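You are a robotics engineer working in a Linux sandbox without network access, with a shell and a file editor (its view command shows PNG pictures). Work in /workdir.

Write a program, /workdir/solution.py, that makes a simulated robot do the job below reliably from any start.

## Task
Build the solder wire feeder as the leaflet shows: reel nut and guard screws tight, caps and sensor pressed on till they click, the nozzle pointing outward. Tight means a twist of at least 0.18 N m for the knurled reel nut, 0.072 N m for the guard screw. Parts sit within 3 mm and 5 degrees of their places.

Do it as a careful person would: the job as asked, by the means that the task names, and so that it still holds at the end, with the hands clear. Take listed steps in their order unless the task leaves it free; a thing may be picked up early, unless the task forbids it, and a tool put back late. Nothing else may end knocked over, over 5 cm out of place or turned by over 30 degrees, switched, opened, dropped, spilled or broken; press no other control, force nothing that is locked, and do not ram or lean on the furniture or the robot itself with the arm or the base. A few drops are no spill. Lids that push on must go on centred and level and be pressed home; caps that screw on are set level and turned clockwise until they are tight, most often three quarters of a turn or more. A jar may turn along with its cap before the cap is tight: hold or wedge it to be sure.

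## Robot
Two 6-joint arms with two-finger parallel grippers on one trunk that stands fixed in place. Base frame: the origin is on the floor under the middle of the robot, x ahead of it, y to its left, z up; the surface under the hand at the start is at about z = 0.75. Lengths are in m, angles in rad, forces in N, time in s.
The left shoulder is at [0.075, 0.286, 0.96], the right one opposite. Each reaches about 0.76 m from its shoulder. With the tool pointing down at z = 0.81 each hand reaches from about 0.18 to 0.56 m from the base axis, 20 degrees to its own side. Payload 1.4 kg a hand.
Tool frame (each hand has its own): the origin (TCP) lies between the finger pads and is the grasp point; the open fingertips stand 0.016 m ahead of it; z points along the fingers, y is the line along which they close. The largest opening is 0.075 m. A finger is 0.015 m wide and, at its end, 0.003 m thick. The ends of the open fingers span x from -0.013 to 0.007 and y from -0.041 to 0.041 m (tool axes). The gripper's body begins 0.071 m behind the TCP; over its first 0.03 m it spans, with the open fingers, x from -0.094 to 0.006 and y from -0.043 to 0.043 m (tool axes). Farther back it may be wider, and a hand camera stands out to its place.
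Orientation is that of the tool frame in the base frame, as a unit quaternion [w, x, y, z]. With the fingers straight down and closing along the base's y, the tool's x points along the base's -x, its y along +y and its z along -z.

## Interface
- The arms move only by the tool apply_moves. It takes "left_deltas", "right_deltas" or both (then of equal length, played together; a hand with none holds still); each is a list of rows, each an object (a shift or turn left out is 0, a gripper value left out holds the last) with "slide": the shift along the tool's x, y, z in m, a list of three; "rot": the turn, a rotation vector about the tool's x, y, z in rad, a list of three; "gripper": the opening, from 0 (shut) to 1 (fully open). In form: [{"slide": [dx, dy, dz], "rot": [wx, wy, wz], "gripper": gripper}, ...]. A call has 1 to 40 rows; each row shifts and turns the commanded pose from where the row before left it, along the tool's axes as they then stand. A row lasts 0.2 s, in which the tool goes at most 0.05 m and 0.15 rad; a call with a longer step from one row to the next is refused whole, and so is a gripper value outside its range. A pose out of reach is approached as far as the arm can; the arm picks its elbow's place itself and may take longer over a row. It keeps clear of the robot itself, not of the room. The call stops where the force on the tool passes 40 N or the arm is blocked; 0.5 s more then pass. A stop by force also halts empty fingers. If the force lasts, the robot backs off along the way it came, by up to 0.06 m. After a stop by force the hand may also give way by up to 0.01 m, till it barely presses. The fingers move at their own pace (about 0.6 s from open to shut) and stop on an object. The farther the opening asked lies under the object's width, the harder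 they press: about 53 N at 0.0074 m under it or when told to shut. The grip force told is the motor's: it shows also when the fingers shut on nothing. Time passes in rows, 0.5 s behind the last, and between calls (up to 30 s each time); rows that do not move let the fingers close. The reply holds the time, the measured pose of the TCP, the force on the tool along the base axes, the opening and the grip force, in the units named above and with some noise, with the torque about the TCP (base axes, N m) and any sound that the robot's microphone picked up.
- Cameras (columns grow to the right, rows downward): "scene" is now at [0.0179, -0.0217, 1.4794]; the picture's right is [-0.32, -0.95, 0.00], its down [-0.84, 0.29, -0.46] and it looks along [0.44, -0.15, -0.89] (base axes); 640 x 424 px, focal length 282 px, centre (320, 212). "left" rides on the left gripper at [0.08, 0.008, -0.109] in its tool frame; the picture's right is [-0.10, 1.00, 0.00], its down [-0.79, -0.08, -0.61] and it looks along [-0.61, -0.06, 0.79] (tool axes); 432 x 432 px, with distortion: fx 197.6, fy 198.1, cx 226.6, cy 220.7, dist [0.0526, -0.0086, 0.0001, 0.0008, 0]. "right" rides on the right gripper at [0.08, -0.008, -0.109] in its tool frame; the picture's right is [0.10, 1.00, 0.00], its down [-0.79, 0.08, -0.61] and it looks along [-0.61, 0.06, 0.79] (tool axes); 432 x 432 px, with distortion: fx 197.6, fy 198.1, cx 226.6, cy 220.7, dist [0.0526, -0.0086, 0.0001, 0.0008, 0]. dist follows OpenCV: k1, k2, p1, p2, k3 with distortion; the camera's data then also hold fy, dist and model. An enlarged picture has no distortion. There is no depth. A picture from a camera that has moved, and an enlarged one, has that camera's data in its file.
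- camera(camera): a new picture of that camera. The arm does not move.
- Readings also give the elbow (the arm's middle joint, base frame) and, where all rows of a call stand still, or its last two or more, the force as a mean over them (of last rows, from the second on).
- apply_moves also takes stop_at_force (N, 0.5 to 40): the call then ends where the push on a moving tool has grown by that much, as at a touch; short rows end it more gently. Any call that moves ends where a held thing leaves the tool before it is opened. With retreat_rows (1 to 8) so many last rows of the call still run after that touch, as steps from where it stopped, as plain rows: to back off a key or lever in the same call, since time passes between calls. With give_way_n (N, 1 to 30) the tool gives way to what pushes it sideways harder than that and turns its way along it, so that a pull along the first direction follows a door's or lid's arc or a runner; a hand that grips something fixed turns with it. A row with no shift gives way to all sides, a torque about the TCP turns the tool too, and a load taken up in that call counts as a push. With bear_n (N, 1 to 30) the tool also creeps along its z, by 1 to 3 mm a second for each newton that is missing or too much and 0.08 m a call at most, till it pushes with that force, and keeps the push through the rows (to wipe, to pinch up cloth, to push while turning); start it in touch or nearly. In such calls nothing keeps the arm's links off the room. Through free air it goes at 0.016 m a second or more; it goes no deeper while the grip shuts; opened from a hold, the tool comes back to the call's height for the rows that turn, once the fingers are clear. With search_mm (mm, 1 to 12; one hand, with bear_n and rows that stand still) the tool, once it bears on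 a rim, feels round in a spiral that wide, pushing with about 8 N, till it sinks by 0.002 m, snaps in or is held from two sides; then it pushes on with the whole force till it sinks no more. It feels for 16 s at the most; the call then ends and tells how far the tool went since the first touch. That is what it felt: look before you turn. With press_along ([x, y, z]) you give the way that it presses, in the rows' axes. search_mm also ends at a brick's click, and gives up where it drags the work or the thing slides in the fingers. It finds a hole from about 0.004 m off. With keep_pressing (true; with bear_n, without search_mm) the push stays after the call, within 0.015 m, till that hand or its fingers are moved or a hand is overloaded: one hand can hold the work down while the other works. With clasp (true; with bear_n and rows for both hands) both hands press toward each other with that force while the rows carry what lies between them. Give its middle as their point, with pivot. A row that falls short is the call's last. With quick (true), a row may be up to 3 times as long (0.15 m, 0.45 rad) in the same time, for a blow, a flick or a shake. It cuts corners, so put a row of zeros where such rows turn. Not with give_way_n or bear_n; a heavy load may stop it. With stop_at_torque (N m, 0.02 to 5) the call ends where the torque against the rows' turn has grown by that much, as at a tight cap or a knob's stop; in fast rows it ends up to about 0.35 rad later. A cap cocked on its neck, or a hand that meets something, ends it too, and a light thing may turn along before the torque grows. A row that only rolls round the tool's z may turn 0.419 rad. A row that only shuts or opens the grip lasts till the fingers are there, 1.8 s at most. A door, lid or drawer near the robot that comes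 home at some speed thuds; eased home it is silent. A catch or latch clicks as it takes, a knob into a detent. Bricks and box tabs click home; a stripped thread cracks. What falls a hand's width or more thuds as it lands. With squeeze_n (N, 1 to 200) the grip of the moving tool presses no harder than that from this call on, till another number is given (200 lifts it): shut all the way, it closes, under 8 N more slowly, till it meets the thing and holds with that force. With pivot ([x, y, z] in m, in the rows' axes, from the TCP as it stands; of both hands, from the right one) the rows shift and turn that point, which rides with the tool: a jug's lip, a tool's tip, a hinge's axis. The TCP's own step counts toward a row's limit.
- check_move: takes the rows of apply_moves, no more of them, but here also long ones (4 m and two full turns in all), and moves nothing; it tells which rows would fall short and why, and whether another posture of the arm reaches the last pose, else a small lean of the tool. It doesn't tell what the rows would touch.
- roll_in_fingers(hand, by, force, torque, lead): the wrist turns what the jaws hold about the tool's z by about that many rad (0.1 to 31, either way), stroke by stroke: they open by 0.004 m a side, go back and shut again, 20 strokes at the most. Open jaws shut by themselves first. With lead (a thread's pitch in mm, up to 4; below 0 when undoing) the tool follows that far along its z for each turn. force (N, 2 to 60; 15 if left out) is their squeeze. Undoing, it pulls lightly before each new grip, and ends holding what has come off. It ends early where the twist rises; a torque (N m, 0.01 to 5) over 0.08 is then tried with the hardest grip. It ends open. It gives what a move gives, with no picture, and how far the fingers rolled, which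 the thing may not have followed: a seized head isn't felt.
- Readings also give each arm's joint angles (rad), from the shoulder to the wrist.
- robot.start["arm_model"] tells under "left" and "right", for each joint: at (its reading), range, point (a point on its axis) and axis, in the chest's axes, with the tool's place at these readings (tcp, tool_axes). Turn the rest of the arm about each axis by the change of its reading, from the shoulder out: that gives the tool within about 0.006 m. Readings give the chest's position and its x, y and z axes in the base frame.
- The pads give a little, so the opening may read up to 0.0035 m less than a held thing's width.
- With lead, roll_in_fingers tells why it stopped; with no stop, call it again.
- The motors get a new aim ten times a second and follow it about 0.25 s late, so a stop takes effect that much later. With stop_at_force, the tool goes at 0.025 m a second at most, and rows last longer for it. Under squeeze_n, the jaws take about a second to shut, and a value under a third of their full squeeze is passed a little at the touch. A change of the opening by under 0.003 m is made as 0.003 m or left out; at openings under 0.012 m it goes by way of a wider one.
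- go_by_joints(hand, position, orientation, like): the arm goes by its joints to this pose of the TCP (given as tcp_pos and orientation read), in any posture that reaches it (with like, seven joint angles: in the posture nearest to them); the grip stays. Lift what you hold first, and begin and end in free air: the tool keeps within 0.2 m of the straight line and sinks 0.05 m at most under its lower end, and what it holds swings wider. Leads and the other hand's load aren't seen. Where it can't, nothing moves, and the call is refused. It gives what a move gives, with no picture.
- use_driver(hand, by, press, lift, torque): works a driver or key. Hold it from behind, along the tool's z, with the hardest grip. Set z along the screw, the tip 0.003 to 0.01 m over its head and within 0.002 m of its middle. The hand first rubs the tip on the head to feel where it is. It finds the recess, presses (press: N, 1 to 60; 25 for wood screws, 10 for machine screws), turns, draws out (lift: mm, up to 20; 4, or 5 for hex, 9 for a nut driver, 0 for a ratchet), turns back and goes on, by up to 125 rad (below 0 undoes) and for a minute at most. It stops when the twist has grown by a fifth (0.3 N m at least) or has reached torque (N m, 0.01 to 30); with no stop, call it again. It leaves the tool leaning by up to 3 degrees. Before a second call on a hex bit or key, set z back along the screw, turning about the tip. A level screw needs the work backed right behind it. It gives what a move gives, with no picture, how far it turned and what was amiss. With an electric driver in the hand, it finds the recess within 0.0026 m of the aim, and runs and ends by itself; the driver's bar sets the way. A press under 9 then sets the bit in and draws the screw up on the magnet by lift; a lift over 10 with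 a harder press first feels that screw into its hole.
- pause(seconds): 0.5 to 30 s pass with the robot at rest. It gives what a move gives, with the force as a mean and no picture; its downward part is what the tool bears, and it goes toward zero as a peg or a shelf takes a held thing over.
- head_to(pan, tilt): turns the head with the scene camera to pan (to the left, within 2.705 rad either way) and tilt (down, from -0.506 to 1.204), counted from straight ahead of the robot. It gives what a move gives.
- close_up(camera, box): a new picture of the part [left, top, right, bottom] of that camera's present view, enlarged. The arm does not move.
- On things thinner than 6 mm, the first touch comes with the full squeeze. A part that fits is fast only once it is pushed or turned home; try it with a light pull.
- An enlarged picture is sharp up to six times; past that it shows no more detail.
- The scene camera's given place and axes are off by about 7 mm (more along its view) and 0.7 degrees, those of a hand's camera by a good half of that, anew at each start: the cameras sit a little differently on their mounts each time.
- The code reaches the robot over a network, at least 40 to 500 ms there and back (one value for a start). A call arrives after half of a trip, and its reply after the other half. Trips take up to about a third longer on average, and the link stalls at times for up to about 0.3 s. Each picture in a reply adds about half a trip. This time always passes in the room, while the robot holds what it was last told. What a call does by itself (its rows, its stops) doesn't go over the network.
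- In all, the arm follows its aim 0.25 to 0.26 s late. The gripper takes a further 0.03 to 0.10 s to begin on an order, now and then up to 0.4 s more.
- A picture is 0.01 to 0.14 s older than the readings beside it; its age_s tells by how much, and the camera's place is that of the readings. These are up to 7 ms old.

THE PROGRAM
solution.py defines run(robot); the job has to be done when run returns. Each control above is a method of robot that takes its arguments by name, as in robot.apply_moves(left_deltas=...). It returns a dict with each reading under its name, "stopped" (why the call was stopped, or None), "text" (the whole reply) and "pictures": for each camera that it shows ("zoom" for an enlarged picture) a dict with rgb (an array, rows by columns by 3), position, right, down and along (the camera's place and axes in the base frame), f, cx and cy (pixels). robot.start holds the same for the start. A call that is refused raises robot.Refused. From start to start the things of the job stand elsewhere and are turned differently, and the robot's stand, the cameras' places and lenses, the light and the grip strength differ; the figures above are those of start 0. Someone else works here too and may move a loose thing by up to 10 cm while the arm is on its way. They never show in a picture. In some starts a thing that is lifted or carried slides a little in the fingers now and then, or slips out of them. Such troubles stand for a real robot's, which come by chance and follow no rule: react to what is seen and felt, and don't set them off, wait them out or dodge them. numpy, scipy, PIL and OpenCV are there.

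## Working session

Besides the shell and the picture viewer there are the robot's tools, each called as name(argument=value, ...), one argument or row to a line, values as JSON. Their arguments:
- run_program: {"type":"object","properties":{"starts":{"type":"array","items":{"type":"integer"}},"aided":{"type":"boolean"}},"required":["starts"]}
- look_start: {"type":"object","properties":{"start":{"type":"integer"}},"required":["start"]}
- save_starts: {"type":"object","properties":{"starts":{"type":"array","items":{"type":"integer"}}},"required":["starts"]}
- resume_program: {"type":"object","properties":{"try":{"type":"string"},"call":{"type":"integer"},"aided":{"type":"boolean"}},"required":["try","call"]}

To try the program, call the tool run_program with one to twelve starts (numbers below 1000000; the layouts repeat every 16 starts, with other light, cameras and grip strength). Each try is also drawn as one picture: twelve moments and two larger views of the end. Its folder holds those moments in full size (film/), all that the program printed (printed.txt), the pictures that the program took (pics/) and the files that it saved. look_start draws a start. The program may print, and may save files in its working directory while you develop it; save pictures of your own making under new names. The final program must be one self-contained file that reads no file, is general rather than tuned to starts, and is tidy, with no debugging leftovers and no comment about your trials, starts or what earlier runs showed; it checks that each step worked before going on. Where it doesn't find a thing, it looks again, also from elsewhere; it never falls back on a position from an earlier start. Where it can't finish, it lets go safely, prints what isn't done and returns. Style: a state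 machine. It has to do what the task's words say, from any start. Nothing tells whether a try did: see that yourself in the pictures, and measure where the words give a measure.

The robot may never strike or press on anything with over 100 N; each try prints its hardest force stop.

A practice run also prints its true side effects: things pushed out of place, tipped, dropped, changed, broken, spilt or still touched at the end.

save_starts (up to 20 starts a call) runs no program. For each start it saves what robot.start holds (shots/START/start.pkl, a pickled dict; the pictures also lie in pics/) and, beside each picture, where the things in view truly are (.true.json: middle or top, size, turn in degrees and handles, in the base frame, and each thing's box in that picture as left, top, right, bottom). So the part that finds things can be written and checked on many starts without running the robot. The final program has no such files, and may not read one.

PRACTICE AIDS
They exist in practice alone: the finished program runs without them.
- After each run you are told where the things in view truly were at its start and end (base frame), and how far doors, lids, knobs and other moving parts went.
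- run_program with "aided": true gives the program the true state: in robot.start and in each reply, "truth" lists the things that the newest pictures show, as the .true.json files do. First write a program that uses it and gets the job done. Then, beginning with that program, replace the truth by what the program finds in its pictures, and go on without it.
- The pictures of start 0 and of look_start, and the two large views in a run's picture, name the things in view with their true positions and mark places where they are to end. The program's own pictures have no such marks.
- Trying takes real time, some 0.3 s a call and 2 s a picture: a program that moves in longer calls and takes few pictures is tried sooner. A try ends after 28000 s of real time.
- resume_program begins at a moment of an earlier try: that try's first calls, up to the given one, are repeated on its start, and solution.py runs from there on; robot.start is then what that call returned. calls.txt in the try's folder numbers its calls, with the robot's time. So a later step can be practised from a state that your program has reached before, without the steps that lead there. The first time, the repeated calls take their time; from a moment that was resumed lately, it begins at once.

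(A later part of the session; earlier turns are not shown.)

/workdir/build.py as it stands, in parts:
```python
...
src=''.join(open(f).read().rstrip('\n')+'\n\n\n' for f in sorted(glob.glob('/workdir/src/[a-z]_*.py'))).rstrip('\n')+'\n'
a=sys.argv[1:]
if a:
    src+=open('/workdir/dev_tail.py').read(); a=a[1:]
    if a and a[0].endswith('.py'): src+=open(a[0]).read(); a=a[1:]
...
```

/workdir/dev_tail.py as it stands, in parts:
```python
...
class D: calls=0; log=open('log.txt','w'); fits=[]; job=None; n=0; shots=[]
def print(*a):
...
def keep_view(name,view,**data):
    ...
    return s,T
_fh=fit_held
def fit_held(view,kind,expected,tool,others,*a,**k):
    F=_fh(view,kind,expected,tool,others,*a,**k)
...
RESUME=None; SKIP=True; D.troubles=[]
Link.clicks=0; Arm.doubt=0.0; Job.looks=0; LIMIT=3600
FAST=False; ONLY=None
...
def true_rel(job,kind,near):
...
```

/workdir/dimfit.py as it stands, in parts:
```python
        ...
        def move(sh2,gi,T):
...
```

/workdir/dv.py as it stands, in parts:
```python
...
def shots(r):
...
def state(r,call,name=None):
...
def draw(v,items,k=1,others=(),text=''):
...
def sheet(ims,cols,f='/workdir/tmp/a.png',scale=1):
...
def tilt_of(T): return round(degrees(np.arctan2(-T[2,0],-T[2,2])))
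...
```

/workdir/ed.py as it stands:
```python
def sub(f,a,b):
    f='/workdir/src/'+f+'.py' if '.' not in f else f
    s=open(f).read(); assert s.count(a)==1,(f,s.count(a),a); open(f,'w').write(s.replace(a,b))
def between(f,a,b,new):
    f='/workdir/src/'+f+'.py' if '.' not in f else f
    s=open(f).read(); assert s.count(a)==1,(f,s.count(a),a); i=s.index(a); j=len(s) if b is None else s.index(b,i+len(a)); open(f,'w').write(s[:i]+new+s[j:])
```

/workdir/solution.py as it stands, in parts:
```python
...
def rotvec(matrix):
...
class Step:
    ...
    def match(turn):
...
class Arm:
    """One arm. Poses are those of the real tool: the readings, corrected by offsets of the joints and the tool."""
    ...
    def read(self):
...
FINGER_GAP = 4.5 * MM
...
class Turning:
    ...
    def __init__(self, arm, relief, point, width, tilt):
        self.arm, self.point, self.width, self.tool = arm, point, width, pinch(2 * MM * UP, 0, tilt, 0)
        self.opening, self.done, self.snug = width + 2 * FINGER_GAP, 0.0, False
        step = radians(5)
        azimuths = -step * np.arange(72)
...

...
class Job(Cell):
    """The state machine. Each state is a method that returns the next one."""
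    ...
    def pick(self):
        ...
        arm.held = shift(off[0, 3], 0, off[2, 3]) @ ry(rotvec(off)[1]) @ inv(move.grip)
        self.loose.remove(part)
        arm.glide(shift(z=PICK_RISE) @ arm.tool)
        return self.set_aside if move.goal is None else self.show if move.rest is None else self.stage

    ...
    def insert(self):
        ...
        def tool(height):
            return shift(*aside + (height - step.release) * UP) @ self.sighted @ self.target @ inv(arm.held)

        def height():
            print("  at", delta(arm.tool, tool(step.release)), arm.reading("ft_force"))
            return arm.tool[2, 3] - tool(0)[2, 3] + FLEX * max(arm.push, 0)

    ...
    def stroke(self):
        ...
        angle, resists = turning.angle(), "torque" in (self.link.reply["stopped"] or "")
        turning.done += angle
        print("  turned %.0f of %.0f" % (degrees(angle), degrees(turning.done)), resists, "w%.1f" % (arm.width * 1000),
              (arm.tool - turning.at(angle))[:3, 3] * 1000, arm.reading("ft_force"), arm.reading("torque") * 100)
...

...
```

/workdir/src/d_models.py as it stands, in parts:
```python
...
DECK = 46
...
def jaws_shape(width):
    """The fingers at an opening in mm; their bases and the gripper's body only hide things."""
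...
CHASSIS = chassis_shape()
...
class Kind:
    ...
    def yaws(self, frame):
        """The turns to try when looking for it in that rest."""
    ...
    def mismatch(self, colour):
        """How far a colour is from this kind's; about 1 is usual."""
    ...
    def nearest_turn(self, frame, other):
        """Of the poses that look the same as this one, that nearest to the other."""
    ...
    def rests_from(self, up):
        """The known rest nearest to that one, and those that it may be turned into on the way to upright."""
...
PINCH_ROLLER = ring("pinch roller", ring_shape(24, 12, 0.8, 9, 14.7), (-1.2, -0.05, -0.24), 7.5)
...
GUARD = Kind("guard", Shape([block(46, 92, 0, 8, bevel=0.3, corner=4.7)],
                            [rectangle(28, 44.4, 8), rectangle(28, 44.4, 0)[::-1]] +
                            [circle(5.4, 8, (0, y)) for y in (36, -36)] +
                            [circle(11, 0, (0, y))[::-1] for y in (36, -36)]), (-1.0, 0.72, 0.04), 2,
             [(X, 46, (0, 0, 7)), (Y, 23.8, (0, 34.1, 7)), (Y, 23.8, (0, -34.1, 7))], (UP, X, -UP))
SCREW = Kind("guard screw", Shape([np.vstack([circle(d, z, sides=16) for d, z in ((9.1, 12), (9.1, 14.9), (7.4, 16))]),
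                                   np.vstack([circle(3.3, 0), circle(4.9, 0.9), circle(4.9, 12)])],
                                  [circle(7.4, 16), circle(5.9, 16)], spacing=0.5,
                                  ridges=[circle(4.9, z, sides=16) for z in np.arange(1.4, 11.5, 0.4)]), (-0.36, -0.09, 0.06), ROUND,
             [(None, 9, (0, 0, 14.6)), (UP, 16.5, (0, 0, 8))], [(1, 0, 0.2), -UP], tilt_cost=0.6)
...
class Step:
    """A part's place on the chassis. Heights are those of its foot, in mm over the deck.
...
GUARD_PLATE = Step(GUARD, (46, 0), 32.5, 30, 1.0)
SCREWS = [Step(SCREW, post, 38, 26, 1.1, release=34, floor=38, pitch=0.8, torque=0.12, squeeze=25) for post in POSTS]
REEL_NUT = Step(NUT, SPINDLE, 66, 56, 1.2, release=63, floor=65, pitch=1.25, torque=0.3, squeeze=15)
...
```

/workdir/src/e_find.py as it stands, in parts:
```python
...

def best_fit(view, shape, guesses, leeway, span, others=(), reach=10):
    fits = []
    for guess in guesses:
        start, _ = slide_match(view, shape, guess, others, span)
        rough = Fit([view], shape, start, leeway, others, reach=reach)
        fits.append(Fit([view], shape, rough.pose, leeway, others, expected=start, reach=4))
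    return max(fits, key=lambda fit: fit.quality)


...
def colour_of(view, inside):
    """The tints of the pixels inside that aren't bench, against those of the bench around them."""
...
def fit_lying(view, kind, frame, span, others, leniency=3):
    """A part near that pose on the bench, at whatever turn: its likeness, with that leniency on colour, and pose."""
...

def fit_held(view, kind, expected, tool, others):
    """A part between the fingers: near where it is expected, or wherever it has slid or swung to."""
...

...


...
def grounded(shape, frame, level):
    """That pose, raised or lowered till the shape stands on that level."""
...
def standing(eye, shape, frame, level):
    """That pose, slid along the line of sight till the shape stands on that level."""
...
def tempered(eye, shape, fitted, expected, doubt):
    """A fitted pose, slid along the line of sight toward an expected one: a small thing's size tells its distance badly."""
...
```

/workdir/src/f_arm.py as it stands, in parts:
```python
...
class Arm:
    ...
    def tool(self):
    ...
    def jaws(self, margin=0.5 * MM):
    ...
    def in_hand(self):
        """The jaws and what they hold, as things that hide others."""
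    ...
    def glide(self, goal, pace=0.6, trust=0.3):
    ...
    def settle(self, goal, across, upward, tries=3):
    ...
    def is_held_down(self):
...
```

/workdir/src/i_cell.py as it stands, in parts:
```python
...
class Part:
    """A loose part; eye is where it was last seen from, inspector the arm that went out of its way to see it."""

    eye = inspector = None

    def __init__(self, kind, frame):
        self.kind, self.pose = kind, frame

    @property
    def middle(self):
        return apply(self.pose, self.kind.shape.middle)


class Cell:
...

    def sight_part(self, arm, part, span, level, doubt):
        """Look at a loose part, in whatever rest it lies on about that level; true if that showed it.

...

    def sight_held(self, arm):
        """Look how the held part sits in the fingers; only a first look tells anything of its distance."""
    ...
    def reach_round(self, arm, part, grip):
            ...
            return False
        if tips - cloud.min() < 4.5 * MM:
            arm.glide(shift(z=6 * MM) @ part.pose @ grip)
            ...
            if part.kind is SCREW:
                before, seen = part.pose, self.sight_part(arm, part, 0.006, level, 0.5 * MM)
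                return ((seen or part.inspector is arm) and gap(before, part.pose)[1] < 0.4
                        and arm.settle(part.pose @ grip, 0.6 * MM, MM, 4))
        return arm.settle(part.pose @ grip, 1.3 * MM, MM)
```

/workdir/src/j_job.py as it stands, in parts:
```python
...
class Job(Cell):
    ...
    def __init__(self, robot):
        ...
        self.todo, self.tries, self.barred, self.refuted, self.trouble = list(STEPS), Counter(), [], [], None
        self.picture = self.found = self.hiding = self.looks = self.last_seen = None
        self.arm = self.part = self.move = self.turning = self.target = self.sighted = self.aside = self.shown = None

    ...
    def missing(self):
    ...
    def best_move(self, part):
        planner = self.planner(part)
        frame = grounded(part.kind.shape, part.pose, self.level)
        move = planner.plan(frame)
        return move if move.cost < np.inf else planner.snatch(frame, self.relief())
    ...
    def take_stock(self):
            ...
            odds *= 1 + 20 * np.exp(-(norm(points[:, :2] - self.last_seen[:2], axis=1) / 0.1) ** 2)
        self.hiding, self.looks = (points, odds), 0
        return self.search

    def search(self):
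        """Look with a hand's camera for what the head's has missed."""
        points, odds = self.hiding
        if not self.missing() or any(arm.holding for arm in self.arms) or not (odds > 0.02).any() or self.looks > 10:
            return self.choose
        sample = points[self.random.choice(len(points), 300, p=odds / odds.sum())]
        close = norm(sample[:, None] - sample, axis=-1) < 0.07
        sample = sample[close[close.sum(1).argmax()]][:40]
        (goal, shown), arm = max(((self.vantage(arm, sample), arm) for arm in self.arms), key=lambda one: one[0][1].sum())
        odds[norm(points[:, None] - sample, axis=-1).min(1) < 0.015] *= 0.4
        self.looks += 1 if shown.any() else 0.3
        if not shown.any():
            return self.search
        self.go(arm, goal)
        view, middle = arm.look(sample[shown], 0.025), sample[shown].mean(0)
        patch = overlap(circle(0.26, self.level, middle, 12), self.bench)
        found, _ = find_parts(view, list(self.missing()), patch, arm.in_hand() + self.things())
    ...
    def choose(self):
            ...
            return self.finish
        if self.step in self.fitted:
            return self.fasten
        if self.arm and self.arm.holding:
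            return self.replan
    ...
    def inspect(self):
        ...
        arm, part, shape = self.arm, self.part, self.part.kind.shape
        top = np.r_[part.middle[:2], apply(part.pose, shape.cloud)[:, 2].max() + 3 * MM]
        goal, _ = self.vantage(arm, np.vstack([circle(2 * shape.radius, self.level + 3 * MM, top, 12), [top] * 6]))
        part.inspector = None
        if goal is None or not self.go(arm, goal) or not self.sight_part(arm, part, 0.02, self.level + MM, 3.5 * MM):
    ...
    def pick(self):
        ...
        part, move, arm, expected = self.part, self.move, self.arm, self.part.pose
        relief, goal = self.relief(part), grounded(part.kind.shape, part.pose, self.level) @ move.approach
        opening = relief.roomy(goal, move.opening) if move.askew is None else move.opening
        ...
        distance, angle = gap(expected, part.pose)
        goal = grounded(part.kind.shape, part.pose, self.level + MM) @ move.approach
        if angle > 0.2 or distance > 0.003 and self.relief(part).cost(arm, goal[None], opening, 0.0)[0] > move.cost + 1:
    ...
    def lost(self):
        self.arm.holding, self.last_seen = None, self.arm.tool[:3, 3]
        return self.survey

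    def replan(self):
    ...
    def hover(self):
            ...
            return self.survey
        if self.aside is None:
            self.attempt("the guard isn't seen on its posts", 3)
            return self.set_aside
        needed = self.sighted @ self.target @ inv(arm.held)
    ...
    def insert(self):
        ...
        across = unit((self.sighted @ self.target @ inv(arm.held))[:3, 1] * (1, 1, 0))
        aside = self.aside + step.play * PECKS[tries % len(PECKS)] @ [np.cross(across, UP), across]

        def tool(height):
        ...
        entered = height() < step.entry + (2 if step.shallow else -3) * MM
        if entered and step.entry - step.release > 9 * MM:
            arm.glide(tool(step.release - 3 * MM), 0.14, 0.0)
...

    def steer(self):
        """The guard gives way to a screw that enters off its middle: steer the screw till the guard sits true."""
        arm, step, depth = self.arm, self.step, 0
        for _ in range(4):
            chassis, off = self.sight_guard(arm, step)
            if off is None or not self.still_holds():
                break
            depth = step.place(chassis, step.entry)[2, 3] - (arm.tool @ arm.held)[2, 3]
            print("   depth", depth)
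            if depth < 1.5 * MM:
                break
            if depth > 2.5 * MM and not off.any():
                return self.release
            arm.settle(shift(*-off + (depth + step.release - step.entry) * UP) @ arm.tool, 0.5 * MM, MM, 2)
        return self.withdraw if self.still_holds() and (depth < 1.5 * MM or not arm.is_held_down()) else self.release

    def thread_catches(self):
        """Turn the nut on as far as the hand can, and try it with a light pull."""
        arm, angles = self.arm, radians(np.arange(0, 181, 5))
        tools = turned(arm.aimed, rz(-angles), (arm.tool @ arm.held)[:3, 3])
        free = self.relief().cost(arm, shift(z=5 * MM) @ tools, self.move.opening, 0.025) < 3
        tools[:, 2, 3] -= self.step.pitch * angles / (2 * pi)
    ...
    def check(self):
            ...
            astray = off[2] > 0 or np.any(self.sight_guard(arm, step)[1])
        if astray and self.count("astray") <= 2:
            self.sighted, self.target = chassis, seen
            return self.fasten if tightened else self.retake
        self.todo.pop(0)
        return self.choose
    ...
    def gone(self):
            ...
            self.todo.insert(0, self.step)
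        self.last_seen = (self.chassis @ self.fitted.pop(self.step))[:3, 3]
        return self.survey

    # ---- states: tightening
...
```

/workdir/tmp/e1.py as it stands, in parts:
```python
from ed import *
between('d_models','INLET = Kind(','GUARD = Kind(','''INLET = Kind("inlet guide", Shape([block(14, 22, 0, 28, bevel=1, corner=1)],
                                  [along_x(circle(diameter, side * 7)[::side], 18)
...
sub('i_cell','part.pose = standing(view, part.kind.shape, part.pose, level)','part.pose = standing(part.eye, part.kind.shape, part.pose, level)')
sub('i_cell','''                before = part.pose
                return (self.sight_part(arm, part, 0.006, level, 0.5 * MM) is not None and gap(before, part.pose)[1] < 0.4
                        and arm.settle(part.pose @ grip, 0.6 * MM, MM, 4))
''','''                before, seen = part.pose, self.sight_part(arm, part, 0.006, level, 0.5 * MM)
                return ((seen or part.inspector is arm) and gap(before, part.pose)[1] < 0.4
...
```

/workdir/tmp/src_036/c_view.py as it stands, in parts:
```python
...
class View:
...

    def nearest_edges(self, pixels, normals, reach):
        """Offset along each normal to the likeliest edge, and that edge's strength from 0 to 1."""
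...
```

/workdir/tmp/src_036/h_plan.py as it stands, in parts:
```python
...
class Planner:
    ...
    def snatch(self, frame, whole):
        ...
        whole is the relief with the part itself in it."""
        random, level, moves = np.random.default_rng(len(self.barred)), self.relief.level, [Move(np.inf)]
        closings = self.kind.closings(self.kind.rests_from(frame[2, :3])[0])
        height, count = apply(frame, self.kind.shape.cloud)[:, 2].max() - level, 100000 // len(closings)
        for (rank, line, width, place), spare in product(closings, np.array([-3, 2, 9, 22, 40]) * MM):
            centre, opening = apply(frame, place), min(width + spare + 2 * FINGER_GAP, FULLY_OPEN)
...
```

```bash
cd /workdir && cp -r src tmp/src_038 && cat > p7.py <<'EOF'
from ed import *
# ---- perched parts
sub('i_cell','''    """A loose part; eye is where it was last seen from, inspector the arm that went out of its way to see it."""

    eye = inspector = None

    def __init__(self, kind, frame):
        self.kind, self.pose = kind, frame

    @property
    def middle(self):
        return apply(self.pose, self.kind.shape.middle)
''','''    """A loose part, on the bench or perched on the chassis.

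    eye is where it was last seen from, inspector the arm that went out of its way to see it."""

    def __init__(self, kind, frame, perched=False):
        self.kind, self.pose, self.perched = kind, frame, perched
        self.eye = self.inspector = None

    @property
    def middle(self):
        return apply(self.pose, self.kind.shape.middle)

    def lying(self, level):
        """Its pose, with the bench at that level."""
        return self.pose if self.perched else grounded(self.kind.shape, self.pose, level)
''')
between('i_cell','    def sight_part(self','    def sight_held','''    def sight_part(self, arm, part, span, level, doubt, proof=0.4):
        """Look at a loose part, in whatever rest it lies on about that level; true if that showed it.

        A view that goes against what is known needs a likeness of proof; against an inspection it isn't believed."""
        kind, frame, others = part.kind, part.lying(level), [arm.jaws()] + self.things(part)
        view = arm.look(apply(frame, kind.shape.cloud), span + 2 * MM)
        if part.perched:
            score, seen = fit_perched(view, kind, [frame], span, others)
        else:
            score, seen = fit_resting(view, kind, frame, span, others)
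            seen = tempered(view.eye, kind.shape, seen, standing(view.eye, kind.shape, seen, level), doubt)
        seen = kind.nearest_turn(seen, frame)
        agrees = np.less(gap(seen, frame), (0.005, 0.3)).all()
        if score < (0.4 if agrees else np.inf if part.inspector is arm else proof):
            return False
        part.pose, part.eye = seen, view.eye
        return True

    def sight_perch(self, arm, kind, spot):
        """Look for a part of a kind round a spot on the deck; the guard may lean on what stands there."""
        if kind is GUARD:
            draws = self.random.uniform((0, -0.3, -0.6, 0.015), (pi, 0.3, 0.6, 0.036), (700, 4))
            guesses = [shift(*spot + height * UP) @ rz(yaw) @ rx(pitch) @ ry(rock) for yaw, pitch, rock, height in draws]
        else:
            guesses = [shift(*spot) @ rz(yaw) @ rest for rest in kind.rests for yaw in kind.yaws(rest)]
        view = arm.look(apply(guesses[0], kind.shape.cloud), 0.05)
        view.overlook(arm.in_hand() + self.things())
        score, seen = fit_perched(view, kind, guesses, 0.045, arm.in_hand() + self.things())
        if score > 0.55:
            self.loose.append(Part(kind, seen, perched=True))

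''')
sub('i_cell','''        if tips - cloud.min() < 4.5 * MM:''','''        if tips - cloud.min() < 4.5 * MM and not part.perched:''')
sub('i_cell','''                before, seen = part.pose, self.sight_part(arm, part, 0.006, level, 0.5 * MM)
                return ((seen or part.inspector is arm) and gap(before, part.pose)[1] < 0.4
                        and arm.settle(part.pose @ grip, 0.6 * MM, MM, 4))
''','''                before = part.pose
                self.sight_part(arm, part, 0.006, level, 0.5 * MM, proof=0.58)
                return gap(before, part.pose)[1] < 0.4 and arm.settle(part.pose @ grip, 0.6 * MM, MM, 4)
''')
sub('e_find','''def fit_held(view''','''def fit_resting(view, kind, frame, span, others):
    """A part near that pose on the bench, in that rest or else in another: its likeness and pose."""
    foot = np.r_[apply(frame, kind.shape.middle)[:2], apply(frame, kind.shape.cloud)[:, 2].min()]
    score, seen = fit_lying(view, kind, frame, span, others, 6)
    for rest in kind.rests:
        if score < 0.62 and rest[2, :3] @ frame[2, :3] < 0.98:
            other, place = fit_lying(view, kind, shift(*foot) @ rest, span, others, 6)
            score, seen = max((score, seen), (other - 0.1, place), key=lambda one: one[0])
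    return score, seen


def fit_perched(view, kind, guesses, span, others):
    """A part on the chassis, near one of these poses: its likeness and pose."""
    shape = kind.shape
    matches = sorted(((*slide_match(view, shape, guess, others, span), guess) for guess in guesses), key=lambda one: -one[1])
    starts = [standing(view.eye, shape, frame, apply(guess, shape.cloud)[:, 2].min()) for frame, _, guess in matches[:10]]
    leeway = (0.01,) * 3 + (0.2,) * 3 if kind is GUARD else (0.01, 0.01, 0.001, 0.008, 0.008, 0.2)
    fit = best_fit(view, shape, starts, leeway, 0.003, others, 14)
    colour = colour_of(view, view.mask([(shape, fit.pose)], -2))
    shown = min(1.0, fit.length / (view.outline(shape, fit.pose)[3].sum() + 1) / 0.5)
    return 0.0 if colour is None else fit.quality * shown / (1 + (kind.mismatch(colour) / 4) ** 4), fit.pose


def fit_held(view''')
sub('c_view','''    def nearest_edges(self''','''    def overlook(self, things):
        """Make the edges of known things count for nothing when shapes are matched."""
        known = np.zeros(self.rgb.shape[:2], np.uint8)
        for shape, frame, *_ in things:
            column, row = np.int32(self.outline(shape, frame, most=5000)[1] + 0.5).T
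            known[row, column] = 1
        self.directions[grown(known, 3)] = 0

    def nearest_edges(self''')
sub('h_plan','''        random, level, moves = np.random.default_rng(len(self.barred)), self.relief.level, [Move(np.inf)]
        closings = self.kind.closings(self.kind.rests_from(frame[2, :3])[0])
        height, count = apply(frame, self.kind.shape.cloud)[:, 2].max() - level, 100000 // len(closings)
''','''        random, moves = np.random.default_rng(len(self.barred)), [Move(np.inf)]
        closings, heights = self.kind.closings(self.kind.rests_from(frame[2, :3])[0]), apply(frame, self.kind.shape.cloud)[:, 2]
        level, height, count = heights.min(), np.ptp(heights), 100000 // len(closings)
''')
sub('j_job','''        planner = self.planner(part)
        frame = grounded(part.kind.shape, part.pose, self.level)
''','''        planner, frame = self.planner(part), part.lying(self.level)
''')
sub('j_job','''self.relief(part), grounded(part.kind.shape, part.pose, self.level) @ move.approach''','''self.relief(part), part.lying(self.level) @ move.approach''')
sub('j_job','''goal = grounded(part.kind.shape, part.pose, self.level + MM) @ move.approach''','''goal = part.lying(self.level + MM) @ move.approach''')
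sub('j_job','''        top = np.r_[part.middle[:2], apply(part.pose, shape.cloud)[:, 2].max() + 3 * MM]
        goal, _ = self.vantage(arm, np.vstack([circle(2 * shape.radius, self.level + 3 * MM, top, 12), [top] * 6]))
''','''        heights = apply(part.lying(self.level), shape.cloud)[:, 2] + 3 * MM
        top = np.r_[part.middle[:2], heights.max()]
        goal, _ = self.vantage(arm, np.vstack([circle(2 * shape.radius, heights.min(), top, 12), [top] * 6]))
''')
sub('j_job','''        self.hiding, self.looks = (points, odds), 0
        return self.search
''','''        self.hiding, self.looks = (points, odds), 0
        if not self.tries[len(self.todo), "fell"]:
            return self.search
        spots = apply(self.chassis, np.array([(x, 0, DECK) for x in (46, -20, -80, 90)]) * MM)
        self.perches = sorted(spots, key=lambda spot: -norm(spot - self.last_seen))
        return self.search_chassis

    def search_chassis(self):
        """A part that has come off its place or slipped from the fingers may lie on the chassis."""
        if not self.perches or not self.missing()[self.step.kind]:
            return self.search
        spot = self.perches.pop()
        points = circle(0.08, spot[2] + 0.02, spot, 12)
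        (goal, shown), arm = max(((self.vantage(arm, points), arm) for arm in self.arms), key=lambda one: one[0][1].sum())
        if shown.any() and self.go(arm, goal):
            self.sight_chassis(arm, apply(self.chassis, CHASSIS.cloud), 0.008)
            self.sight_perch(arm, self.step.kind, spot)
        return self.search_chassis
''')
sub('j_job','''        self.picture = self.found = self.hiding = self.looks = self.last_seen = None
''','''        self.picture = self.found = self.hiding = self.looks = self.perches = self.last_seen = self.nudge = None
''')
sub('j_job','''        if self.step in self.fitted:
            return self.fasten
''','''        if self.step in self.fitted:
            return self.fasten if self.step.pitch else self.check
''')
sub('j_job','''        self.arm.holding, self.last_seen = None, self.arm.tool[:3, 3]
''','''        self.arm.holding, self.last_seen = None, self.arm.tool[:3, 3]
        self.count("fell")
''')
sub('j_job','''        self.last_seen = (self.chassis @ self.fitted.pop(self.step))[:3, 3]
''','''        self.last_seen = (self.chassis @ self.fitted.pop(self.step))[:3, 3]
        self.count("fell")
''')
sub('j_job','''        if self.aside is None:
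            self.attempt("the guard isn't seen on its posts", 3)
''','''        if step is SCREWS[0] and (self.aside is None or self.aside.any()) and self.count("guard off") <= 4:
            self.todo.insert(0, GUARD_PLATE)
            return self.set_aside
        if self.aside is None:
            self.attempt("the guard isn't seen on its posts", 3)
''')
sub('j_job','''        if astray and self.count("astray") <= 2:
            self.sighted, self.target = chassis, seen
            return self.fasten if tightened else self.retake
''','''        if astray and self.count("astray") <= 3:
            self.sighted, self.target = chassis, seen
            return self.fasten if tightened else self.gone if step is GUARD_PLATE else self.retake
''')
# ---- insert / steer
sub('j_job','''        aside = self.aside + step.play * PECKS[tries % len(PECKS)] @ [np.cross(across, UP), across]
''','''        peck = step.play * PECKS[tries % len(PECKS)] @ [np.cross(across, UP), across]
        aside, self.nudge = self.aside + (peck if self.nudge is None else self.nudge), None
''')
sub('j_job','''        if entered and step.entry - step.release > 9 * MM:''','''        if entered and not step.clicks and not step.shallow:''')
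between('j_job','    def steer(self):','    def thread_catches','''    def steer(self):
        """The guard gives way to a screw that enters off its middle.

        One that is well in is steered till the guard sits true; one that isn't is drawn back and aimed anew."""
        arm, step, entered = self.arm, self.step, False
        for _ in range(4):
            chassis, off = self.sight_guard(arm, step)
            if off is None or not self.still_holds():
                break
            depth = step.place(chassis, step.entry)[2, 3] - (arm.tool @ arm.held)[2, 3]
            print("   depth", depth)  # DEV
            entered = depth > (2.4 if off.any() else 1.5) * MM
            if not entered:
                self.nudge = -0.8 * MM * unit(off) if off.any() else None
                break
            if depth > 2.5 * MM and not off.any():
                return self.release
            arm.settle(shift(*-off + (depth + step.release - step.entry) * UP) @ arm.tool, 0.5 * MM, MM, 2)
        return self.withdraw if self.still_holds() and not (entered and arm.is_held_down()) else self.release

''')
sub('d_models','Step(SCREW, post, 38, 26, 1.1,','Step(SCREW, post, 38, 26, 0.7,')
EOF
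PYTHONPATH=. python p7.py && grep -n "print(\|keep_view" src/[a-z]_*.py | cut -c1-170
```

```text
src/e_find.py:121:    print("   profile %.2f" % fingers.quality, shown, stray, delta(frame, expected, np.zeros(3), tool[:3, :3]))
src/f_arm.py:223:            print("  pull", start[2, 3] + rise - self.tool[2, 3], self.reading("ft_force"), "%.1f" % resistance)
src/i_cell.py:232:        print("   seated %.2f" % fit.quality, delta(fit.pose, place, np.zeros(3), place[:3, :3]))
src/i_cell.py:233:        keep_view("check", view, pose=fit.pose, q=fit.quality, **fit.args)
src/i_cell.py:244:        print("   mouth", off * 1000)
src/i_cell.py:258:            print("touch", level - self.level, level - cloud.min(), arm.reading("ft_force"))
src/j_job.py:298:        print("put", delta(arm.tool @ arm.held, move.goal), arm.reading("ft_force"))
src/j_job.py:344:            print("  at", delta(arm.tool, tool(step.release)), arm.reading("ft_force"))
src/j_job.py:381:            print("   depth", depth)  # DEV
src/j_job.py:399:        print("  caught after", 5 * count, arm.tool[2, 3] - (self.sighted @ self.target @ inv(arm.held))[2, 3], arm.reading("ft_force"))
src/j_job.py:472:        print("  turning", arm.name, round(degrees(turning.span)), tilt_of(turning.tool))
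src/j_job.py:483:            print("  floor", floor - turning.point[2], arm.reading("ft_force"))
src/j_job.py:502:        print("  turned %.0f of %.0f" % (degrees(angle), degrees(turning.done)), resists, "w%.1f" % (arm.width * 1000),
src/j_job.py:527:            print(f"Stopped: {self.trouble}. Not done: {', '.join(undone)}.")
src/j_job.py:529:            print("The feeder is built.")
```

```bash
cd /workdir && cat > p8.py <<'EOF'
from ed import *
import re,glob
sub('j_job','''        peck = step.play * PECKS[tries % len(PECKS)] @ [np.cross(across, UP), across]
        aside, self.nudge = self.aside + (peck if self.nudge is None else self.nudge), None
''','''        peck = step.play * PECKS[tries % len(PECKS)] @ [np.cross(across, UP), across]
        self.peck, self.nudge = peck if self.nudge is None else self.peck + self.nudge, None
''')
sub('j_job','shift(*aside + (height - step.release) * UP)','shift(*self.aside + self.peck + (height - step.release) * UP)')
sub('j_job','''self.perches = self.last_seen = self.nudge = None
        self.arm = self.part = self.move = self.turning = self.target = self.sighted = self.aside = self.shown = None
''','''self.perches = self.last_seen = None
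        self.arm = self.part = self.move = self.turning = self.target = self.sighted = self.shown = None
        self.aside = self.peck = self.nudge = None
''')
sub('j_job','''        self.loose.remove(part)
        arm.glide''','''        self.loose.remove(part)
        self.nudge = None
        arm.glide''')
sub('j_job','''            height()
            return self.steer''','''            height()  # DEV
            return self.steer''')
sub('j_job','''"w%.1f" % (arm.width * 1000),
              (arm.tool''','''"w%.1f" % (arm.width * 1000), (arm.tool''')
sub('j_job','''        turning.done += angle
''','''        turning.done += angle  # DEV
''')
sub('h_plan','''        self.opening, self.done, self.snug = width + 2 * FINGER_GAP, 0.0, False
''','''        self.opening, self.snug = width + 2 * FINGER_GAP, False
        self.done = 0.0  # DEV
''')
for f in glob.glob('src/[a-z]_*.py'):
    L=open(f).read().split('\n')
    L=[l+'  # DEV' if re.match(r'\s*(print\(|keep_view)',l) and 'DEV' not in l and 'Stopped:' not in l and 'is built' not in l else l for l in L]
    open(f,'w').write('\n'.join(L))
sub('/workdir/build.py','''a=sys.argv[1:]
''','''a=sys.argv[1:]
if not a: src=''.join(l for l in src.splitlines(True) if not l.rstrip().endswith('# DEV'))
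''')
sub('/workdir/dev_tail.py','Link.clicks=0; Arm.doubt=0.0; Job.looks=0;','Link.clicks=0; Arm.doubt=0.0; Job.looks=0; Part.perched=False; Part.eye=Part.inspector=None; Job.nudge=Job.peck=Job.perches=None;')
sub('/workdir/dev_tail.py','''_fh=fit_held
''','''_fpe=fit_perched
def fit_perched(view,kind,guesses,span,others):
    s,T=_fpe(view,kind,guesses,span,others)
    print('   perched',kind.name,'%.2f'%s,(inv(D.job.chassis)@T)[:3,3]*1000,degrees(rotvec(inv(D.job.chassis)@T)),true_rel(D.job,kind,T[:3,3])); keep_view('perched',view,kind=kind,shape=kind.shape,start=guesses[0],pose=T,others=others,q=s)
    return s,T
_fh=fit_held
''')
EOF
PYTHONPATH=. python p8.py && python build.py && grep -n "DEV\|print(" solution.py; cat dv.py | head -60; cat t31.py
```

```text
2402 lines
2392:            print(f"Stopped: {self.trouble}. Not done: {', '.join(undone)}.")
2394:            print("The feeder is built.")
import pickle, json, glob, os, sys
_g={'__name__':'sol'}
for _f in sorted(glob.glob('/workdir/src/[a-z]_*.py')): exec(compile(open(_f).read(),_f,'exec'),_g)
_g['KINDS']=tuple(_g[k] for k in 'DISC COLLAR NUT PINCH_ROLLER DRIVE_ROLLER REEL CAP INLET NOZZLE SENSOR GUARD SCREW'.split())
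globals().update({k:v for k,v in _g.items() if k!='__name__'})
def campose(pic): return camera_pose(pic)
def ortho(T): return T
def view_of(pic): return View(pic,campose(pic))
def view_file(f):
    p=json.load(open(f+'.json')); p['rgb']=cv2.imread(f+'.png')[...,::-1].copy(); return view_of(p)
def loads(b,robot=None):
    import io
    class U(pickle.Unpickler):
        def persistent_load(self,p):
            t,i=p
            return robot if t=='robot' else KINDS[i] if t=='kind' else STEPS[i] if t=='step' else KINDS[i].shape if t=='shape' else jaws_shape(i) if t=='jaws' else CHASSIS.carrying([(KINDS[k].shape,np.array(p)) for k,p in i]) if t=='asm' else _g[i]
    return U(io.BytesIO(b)).load()
def rundir(r): return glob.glob(f'/workdir/runs/{r}*')[0]
def shots(r):
    d=rundir(r); S=loads(open(d+'/views.pkl','rb').read())
    for s in S: s['view']=View(dict(s,rgb=cv2.imread(d+'/v%03d.jpg'%s['tag'])[...,::-1]),s['camera'])
    return S
def state(r,call,name=None):
    import zlib
    S=pickle.load(open(rundir(r)+'/states.pkl','rb')); k=[k for k in S if k[0]==call and name in(None,k[1])][0]
    return loads(zlib.decompress(S[k]))[2]
def delta(a,b,m=np.zeros(3),ax=np.eye(3)): return '%s %s'%((apply(a,m)-apply(b,m))@ax*1000,degrees(rotvec(a@inv(b)))@ax)
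def draw(v,items,k=1,others=(),text=''):
    im=cv2.resize(np.uint8(v.rgb.clip(0,255)),None,fx=k,fy=k,interpolation=cv2.INTER_CUBIC)
    for sh,T in items:
        _,px,n,l=v.outline(sh,T,others,most=5000)
        for p in px: cv2.circle(im,tuple(np.int32(((p+.5)*k-.5)*8)),4,(255,0,255),-1,cv2.LINE_AA,3)
    cv2.putText(im,text,(4,16),0,.55,(255,255,0),2)
    return im
def sheet(ims,cols,f='/workdir/tmp/a.png',scale=1):
    h=max(i.shape[0] for i in ims); w=max(i.shape[1] for i in ims)
    M=np.zeros((h*((len(ims)+cols-1)//cols),w*cols,3),np.uint8)
    for k,i in enumerate(ims): M[k//cols*h:k//cols*h+i.shape[0],k%cols*w:k%cols*w+i.shape[1]]=i
    if scale!=1: M=cv2.resize(M,None,fx=scale,fy=scale,interpolation=cv2.INTER_AREA)
    cv2.imwrite(f,M[...,::-1])
np.set_printoptions(precision=2,suppress=True,linewidth=170)

def tilt_of(T): return round(degrees(np.arctan2(-T[2,0],-T[2,2])))
np.set_printoptions(precision=1, suppress=True, linewidth=200)
from dv import *
ims=[]
for a in sys.argv[1:]:
    r,tags=a.split(':'); S=shots(r)
    for s in S:
        if any(int(t.split('-')[0])<=s['tag']<=int(t.split('-')[-1]) for t in tags.split(',')): ims.append(draw(s['view'],[(s['shape'],s['pose'])],others=s['others'],text='%s %d %s %.2f'%(r[-2:],s['tag'],s['name'],s['q'])))
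n=len(ims); sheet(ims,min(n,3) if n<7 else 4 if n<13 else 6,scale=1 if n<7 else .85 if n<13 else .7)
```

```bash
cd /workdir && export OMP_NUM_THREADS=1 && cat > t61.py <<'EOF'
from dv import *
import time
Part.perched=False; Part.eye=Part.inspector=None
job=state('038_start78',372,'hover')
S=shots('038_start78')
print([(s['tag'],s['name'],round(s['q'],2)) for s in S if 372<=s['tag']<=440])
del job.fitted[GUARD_PLATE]
spot=apply(job.chassis,np.array((46,0,DECK))*MM); ims=[]
for s in [s for s in S if s['name']=='chassis' and 372<=s['tag']<=420][:4]:
    v=s['view']; t=time.time(); kind=GUARD
    draws = job.random.uniform((0, -0.3, -0.6, 0.015), (pi, 0.3, 0.6, 0.036), (700, 4))
    guesses = [shift(*spot + height * UP) @ rz(yaw) @ rx(pitch) @ ry(rock) for yaw, pitch, rock, height in draws]
    others=[(jaws_shape(8),s['tool'],.0015)]+job.things()
    v.overlook(others)
    q,T=fit_perched(v,kind,guesses,.045,others)
    print(s['tag'],'%.2f'%q,(inv(job.chassis)@T)[:3,3]*1000,degrees(rotvec(kind.nearest_turn(inv(job.chassis)@T,np.eye(4)))),'%.1fs'%(time.time()-t))
    ims.append(draw(v,[(kind.shape,T)],others=others,text='%.2f'%q))
sheet(ims,4)
job.todo.insert(0,GUARD_PLATE)
for a in job.arms: a.holding=None
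p=Part(GUARD,job.chassis@shift(.0467,0,.0775)@ry(radians(26)),True); job.loose.append(p)
for rock in (26,-26,10,0):
    p.pose=job.chassis@shift(.0467,0,.0775)@ry(radians(rock)); t=time.time()
    m=job.best_move(p); print(rock,m.cost,m.arm and m.arm.name,m.width,m.askew is not None,m.rest is not None,m.arm and tilt_of(p.pose@m.approach),'%.1fs'%(time.time()-t))
EOF
python t61.py
```

```text
[(372, 'show', 1), (374, 'held', np.float64(0.77)), (375, 'chassis', np.float64(0.87)), (376, 'check', np.float64(0.72)), (381, 'chassis', np.float64(0.91)), (382, 'check', np.float64(0.74)), (386, 'show', 1), (388, 'held', np.float64(0.84)), (389, 'chassis', np.float64(0.87)), (390, 'check', np.float64(0.66)), (394, 'chassis', np.float64(0.9)), (395, 'check', np.float64(0.84)), (398, 'chassis', np.float64(0.91)), (399, 'check', np.float64(0.83)), (402, 'chassis', np.float64(0.93)), (403, 'check', np.float64(0.77)), (406, 'chassis', np.float64(0.91)), (407, 'check', np.float64(0.74)), (416, 'chassis', np.float64(0.75)), (417, 'check', np.float64(0.96)), (418, 'chassis', np.float64(0.93)), (419, 'check', np.float64(0.79)), (432, 'show', 1), (435, 'held', np.float64(0.87)), (436, 'chassis', np.float64(0.86)), (437, 'check', np.float64(0.65)), (439, 'held', np.float64(0.89)), (440, 'chassis', np.float64(0.85))]
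375 0.92 [  2.  -20.6  73.6] [ -1.1 -19.8   9.4] 19.8s
381 0.93 [43.4 -0.1 76.2] [  0.3 -29.7   1.3] 18.6s
389 0.78 [42.8  6.1 79.6] [ 11.2 -19.2 -60.2] 20.8s
394 0.93 [ 29.3 -10.8  77.8] [  0.3 -13.2   3.5] 20.2s
26 0.4867355706945741 right 0.0238 False False 26 0.1s
-26 0.9772233694704888 right 0.0238 False False 2 0.1s
10 0.19616724290057713 right 0.046 False False 0 0.0s
0 0.24860392429476508 right 0.046 False False 0 0.0s
```

View /workdir/tmp/a.png

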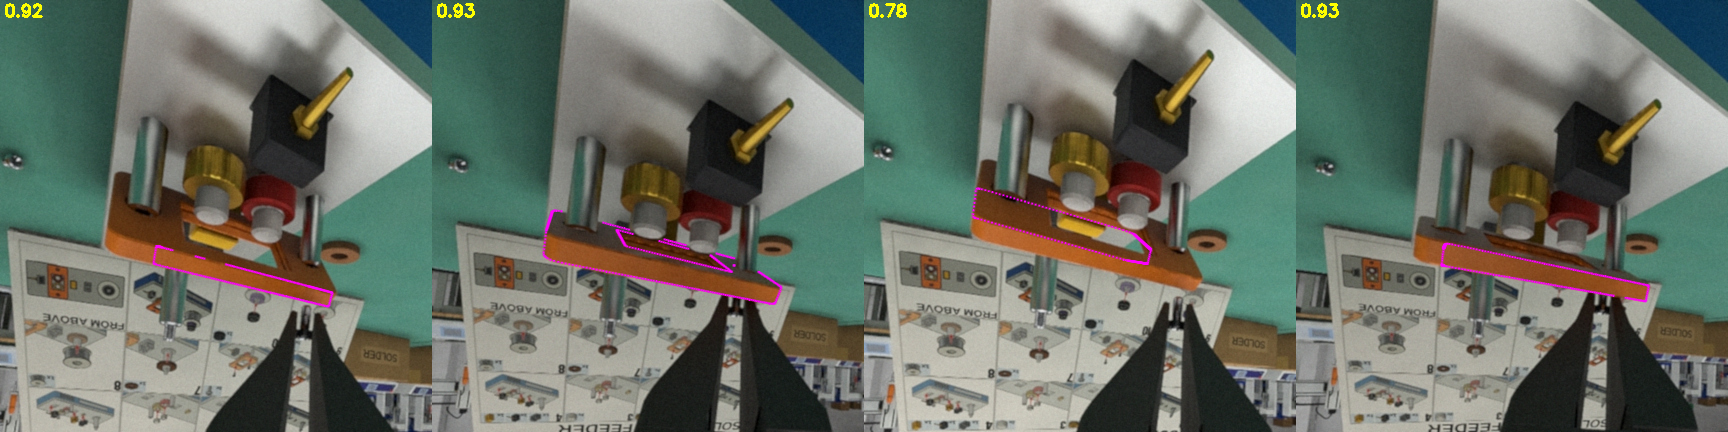

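```bash
cd /workdir && export OMP_NUM_THREADS=1 && cat > p9.py <<'EOF'
from ed import *
sub('e_find','''def best_fit(view, shape, guesses, leeway, span, others=(), reach=10):
    fits = []
    for guess in guesses:
        start, _ = slide_match(view, shape, guess, others, span)
        rough = Fit([view], shape, start, leeway, others, reach=reach)
        fits.append(Fit([view], shape, rough.pose, leeway, others, expected=start, reach=4))
    return max(fits, key=lambda fit: fit.quality)
''','''def fits_from(view, shape, guesses, leeway, span, others, reach):
    for guess in guesses:
        start, _ = slide_match(view, shape, guess, others, span)
        rough = Fit([view], shape, start, leeway, others, reach=reach)
        yield Fit([view], shape, rough.pose, leeway, others, expected=start, reach=4)


def best_fit(view, shape, guesses, leeway, span, others=(), reach=10):
    return max(fits_from(view, shape, guesses, leeway, span, others, reach), key=lambda fit: fit.quality)
''')
sub('e_find','''guess in matches[:10]]''','''guess in matches[:20]]''')
sub('e_find','''    fit = best_fit(view, shape, starts, leeway, 0.003, others, 14)
''','''    fit = max(fits_from(view, shape, starts, leeway, 0.003, others, 14), key=lambda one: one.merit)
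''')
sub('i_cell','(700, 4)','(400, 4)')
EOF
PYTHONPATH=. python p9.py; cat > t61.py <<'EOF'
from dv import *
import time
Part.perched=False; Part.eye=Part.inspector=None
job=state('038_start78',372,'hover')
S=shots('038_start78')
del job.fitted[GUARD_PLATE]
spot=apply(job.chassis,np.array((46,0,DECK))*MM); ims=[]
C=[s for s in S if s['name'] in('chassis','nochassis') and 400<=s['tag']]
up=lambda s: degrees(np.arcsin(unit(s['camera'][:3,3]-spot-.03*UP)[2]))
print([(s['tag'],round(up(s))) for s in C])
C=[s for s in C if up(s)>35]
for s in C[::max(1,len(C)//8)][:8]:
    v=s['view']; t=time.time(); kind=GUARD
    draws = job.random.uniform((0, -0.3, -0.6, 0.015), (pi, 0.3, 0.6, 0.036), (400, 4))
    guesses = [shift(*spot + height * UP) @ rz(yaw) @ rx(pitch) @ ry(rock) for yaw, pitch, rock, height in draws]
    others=[(jaws_shape(round(s['width']*1000)),s['tool'],.0015)]+job.things()
    v.overlook(others)
    q,T=fit_perched(v,kind,guesses,.045,others)
    print(s['tag'],'%.2f'%q,(inv(job.chassis)@T)[:3,3]*1000,degrees(rotvec(kind.nearest_turn(inv(job.chassis)@T,np.eye(4)))),'%.1fs'%(time.time()-t))
    ims.append(draw(v,[(kind.shape,T)],others=others,text='%d %.2f'%(s['tag'],q)))
sheet(ims,4,scale=.85)
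EOF
python t61.py
```

```text
[(402, 16), (406, 15), (416, 15), (418, 15), (436, 22), (440, 23), (447, 18), (451, 17), (455, 17), (459, 17), (470, 23), (476, 18), (484, 23), (491, 19), (495, 17), (499, 17), (502, 18), (514, 24), (541, 25), (547, 18), (575, 22), (580, 17), (588, 25), (595, 19), (603, 25), (631, 14), (635, 13), (642, 6), (650, 11), (656, 4), (660, 3), (665, 13), (667, 13), (720, 67), (747, 20), (775, 23), (782, 16), (786, 15), (790, 16), (794, 15), (806, 23), (833, 18), (843, 70), (922, 70), (935, 42), (943, 42), (971, 72), (979, 76), (1017, 72), (1026, 73), (1040, 38), (1053, 48), (1056, 35), (1203, 35)]
720 0.95 [29.6 -2.9 73.4] [-5.9 -2.3 36.2] 16.2s
843 0.92 [29.4 -4.1 73.4] [-5.1 -2.6 36.8] 16.9s
922 0.90 [68.1 -2.4 74.8] [  0.6  -1.7 -26.6] 15.5s
935 0.20 [14.5  9.5 61.5] [ -6.2 -34.4 -71.9] 8.0s
943 0.21 [36.2 -1.  65.1] [  12.7   27.5 -100.8] 8.2s
971 0.15 [30.6  4.4 86.6] [ 33.3  44.3 -42.6] 10.8s
979 0.18 [32.2 -1.6 87.6] [ 9.2  3.7 88.2] 6.6s
1017 0.13 [41.2  8.2 82.8] [  5.8  37.3 -51.8] 14.1s
```

View /workdir/tmp/a.png

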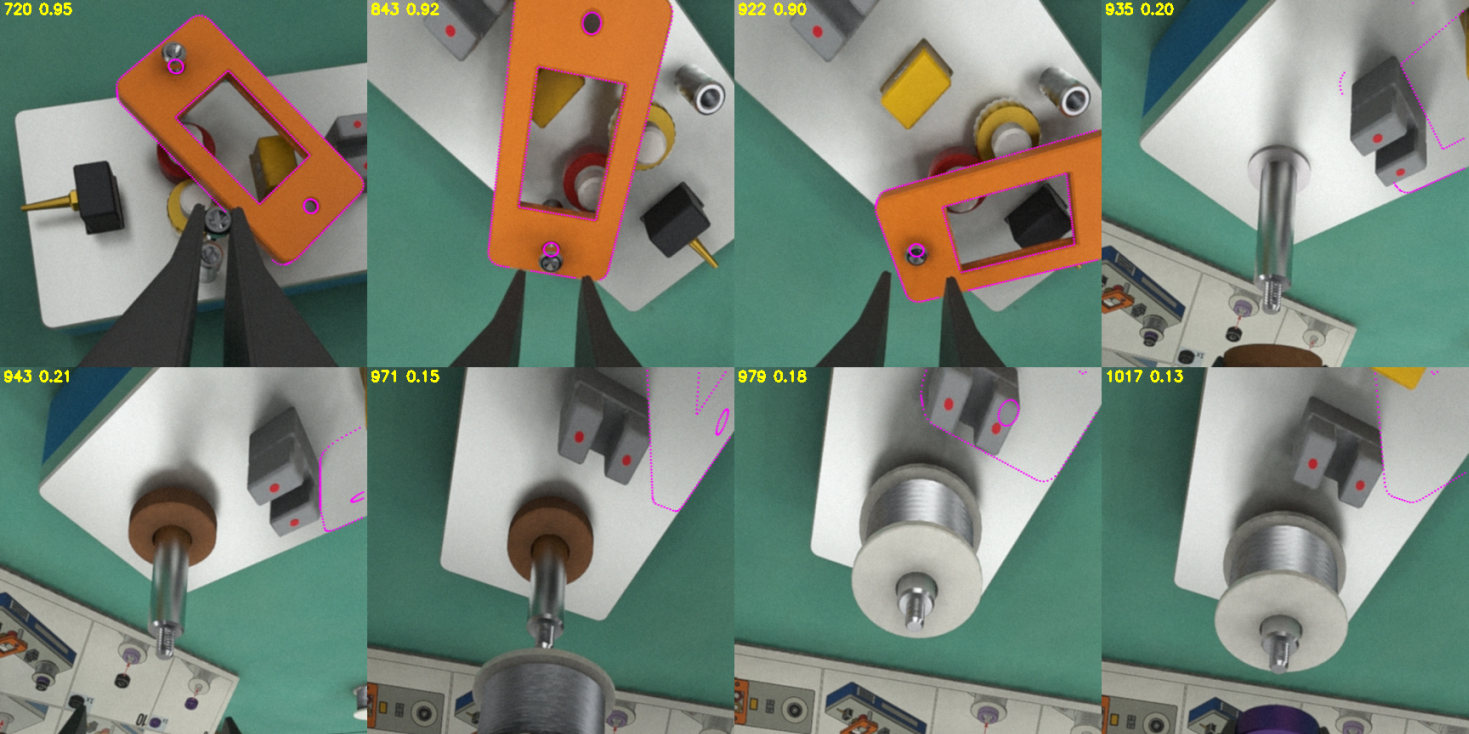

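```bash
cd /workdir && cat > exp.py <<'EOF'
FAST=150; LIMIT=800
_hook=hook; D.done=set()
def hook(job,state):
    global ONLY
    name=state.__name__
    if name=='begin':
        D.k=int(job.link.reply['pictures']['scene']['rgb'].mean()*1000)%2
        ONLY=[5,7,8] if D.k else [0,2,7,8]
    state=_hook(job,state)
    if state and name=='insert' and job.step not in D.done and job.step.kind is not PINCH_ROLLER:
        D.done.add(job.step); arm=job.arm; step=job.step; ax=job.sighted[:3,:3]
        tool=job.sighted@job.target@inv(arm.held)
        if step.kind is GUARD:
            print('SABOTAGE guard'); off=ax@(np.array((6,3,0) if D.k else (9,-2,0))*MM)
            arm.settle(shift(*off+7*MM*UP)@tool,.002,.002); job.sab=1
            return job.release
        if step.kind is SCREW:
            print('SABOTAGE screw'); job.peck=np.zeros(3); job.nudge=ax@(1.5*MM*X)
            return state
        print('SABOTAGE drop'); spot=apply(job.sighted,np.array((-5,30,DECK+14))*MM); now=(arm.tool@arm.held)[:3,3]
        arm.glide(shift(*(spot-now)*(1,1,0))@arm.tool); arm.glide(shift(*spot-(arm.tool@arm.held)[:3,3])@arm.tool)
        arm.grip(job.move.opening); arm.glide(shift(z=.03)@arm.tool)
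        return job.lost
    return state
EOF
python build.py dev exp.py
```

```text
2595 lines
```

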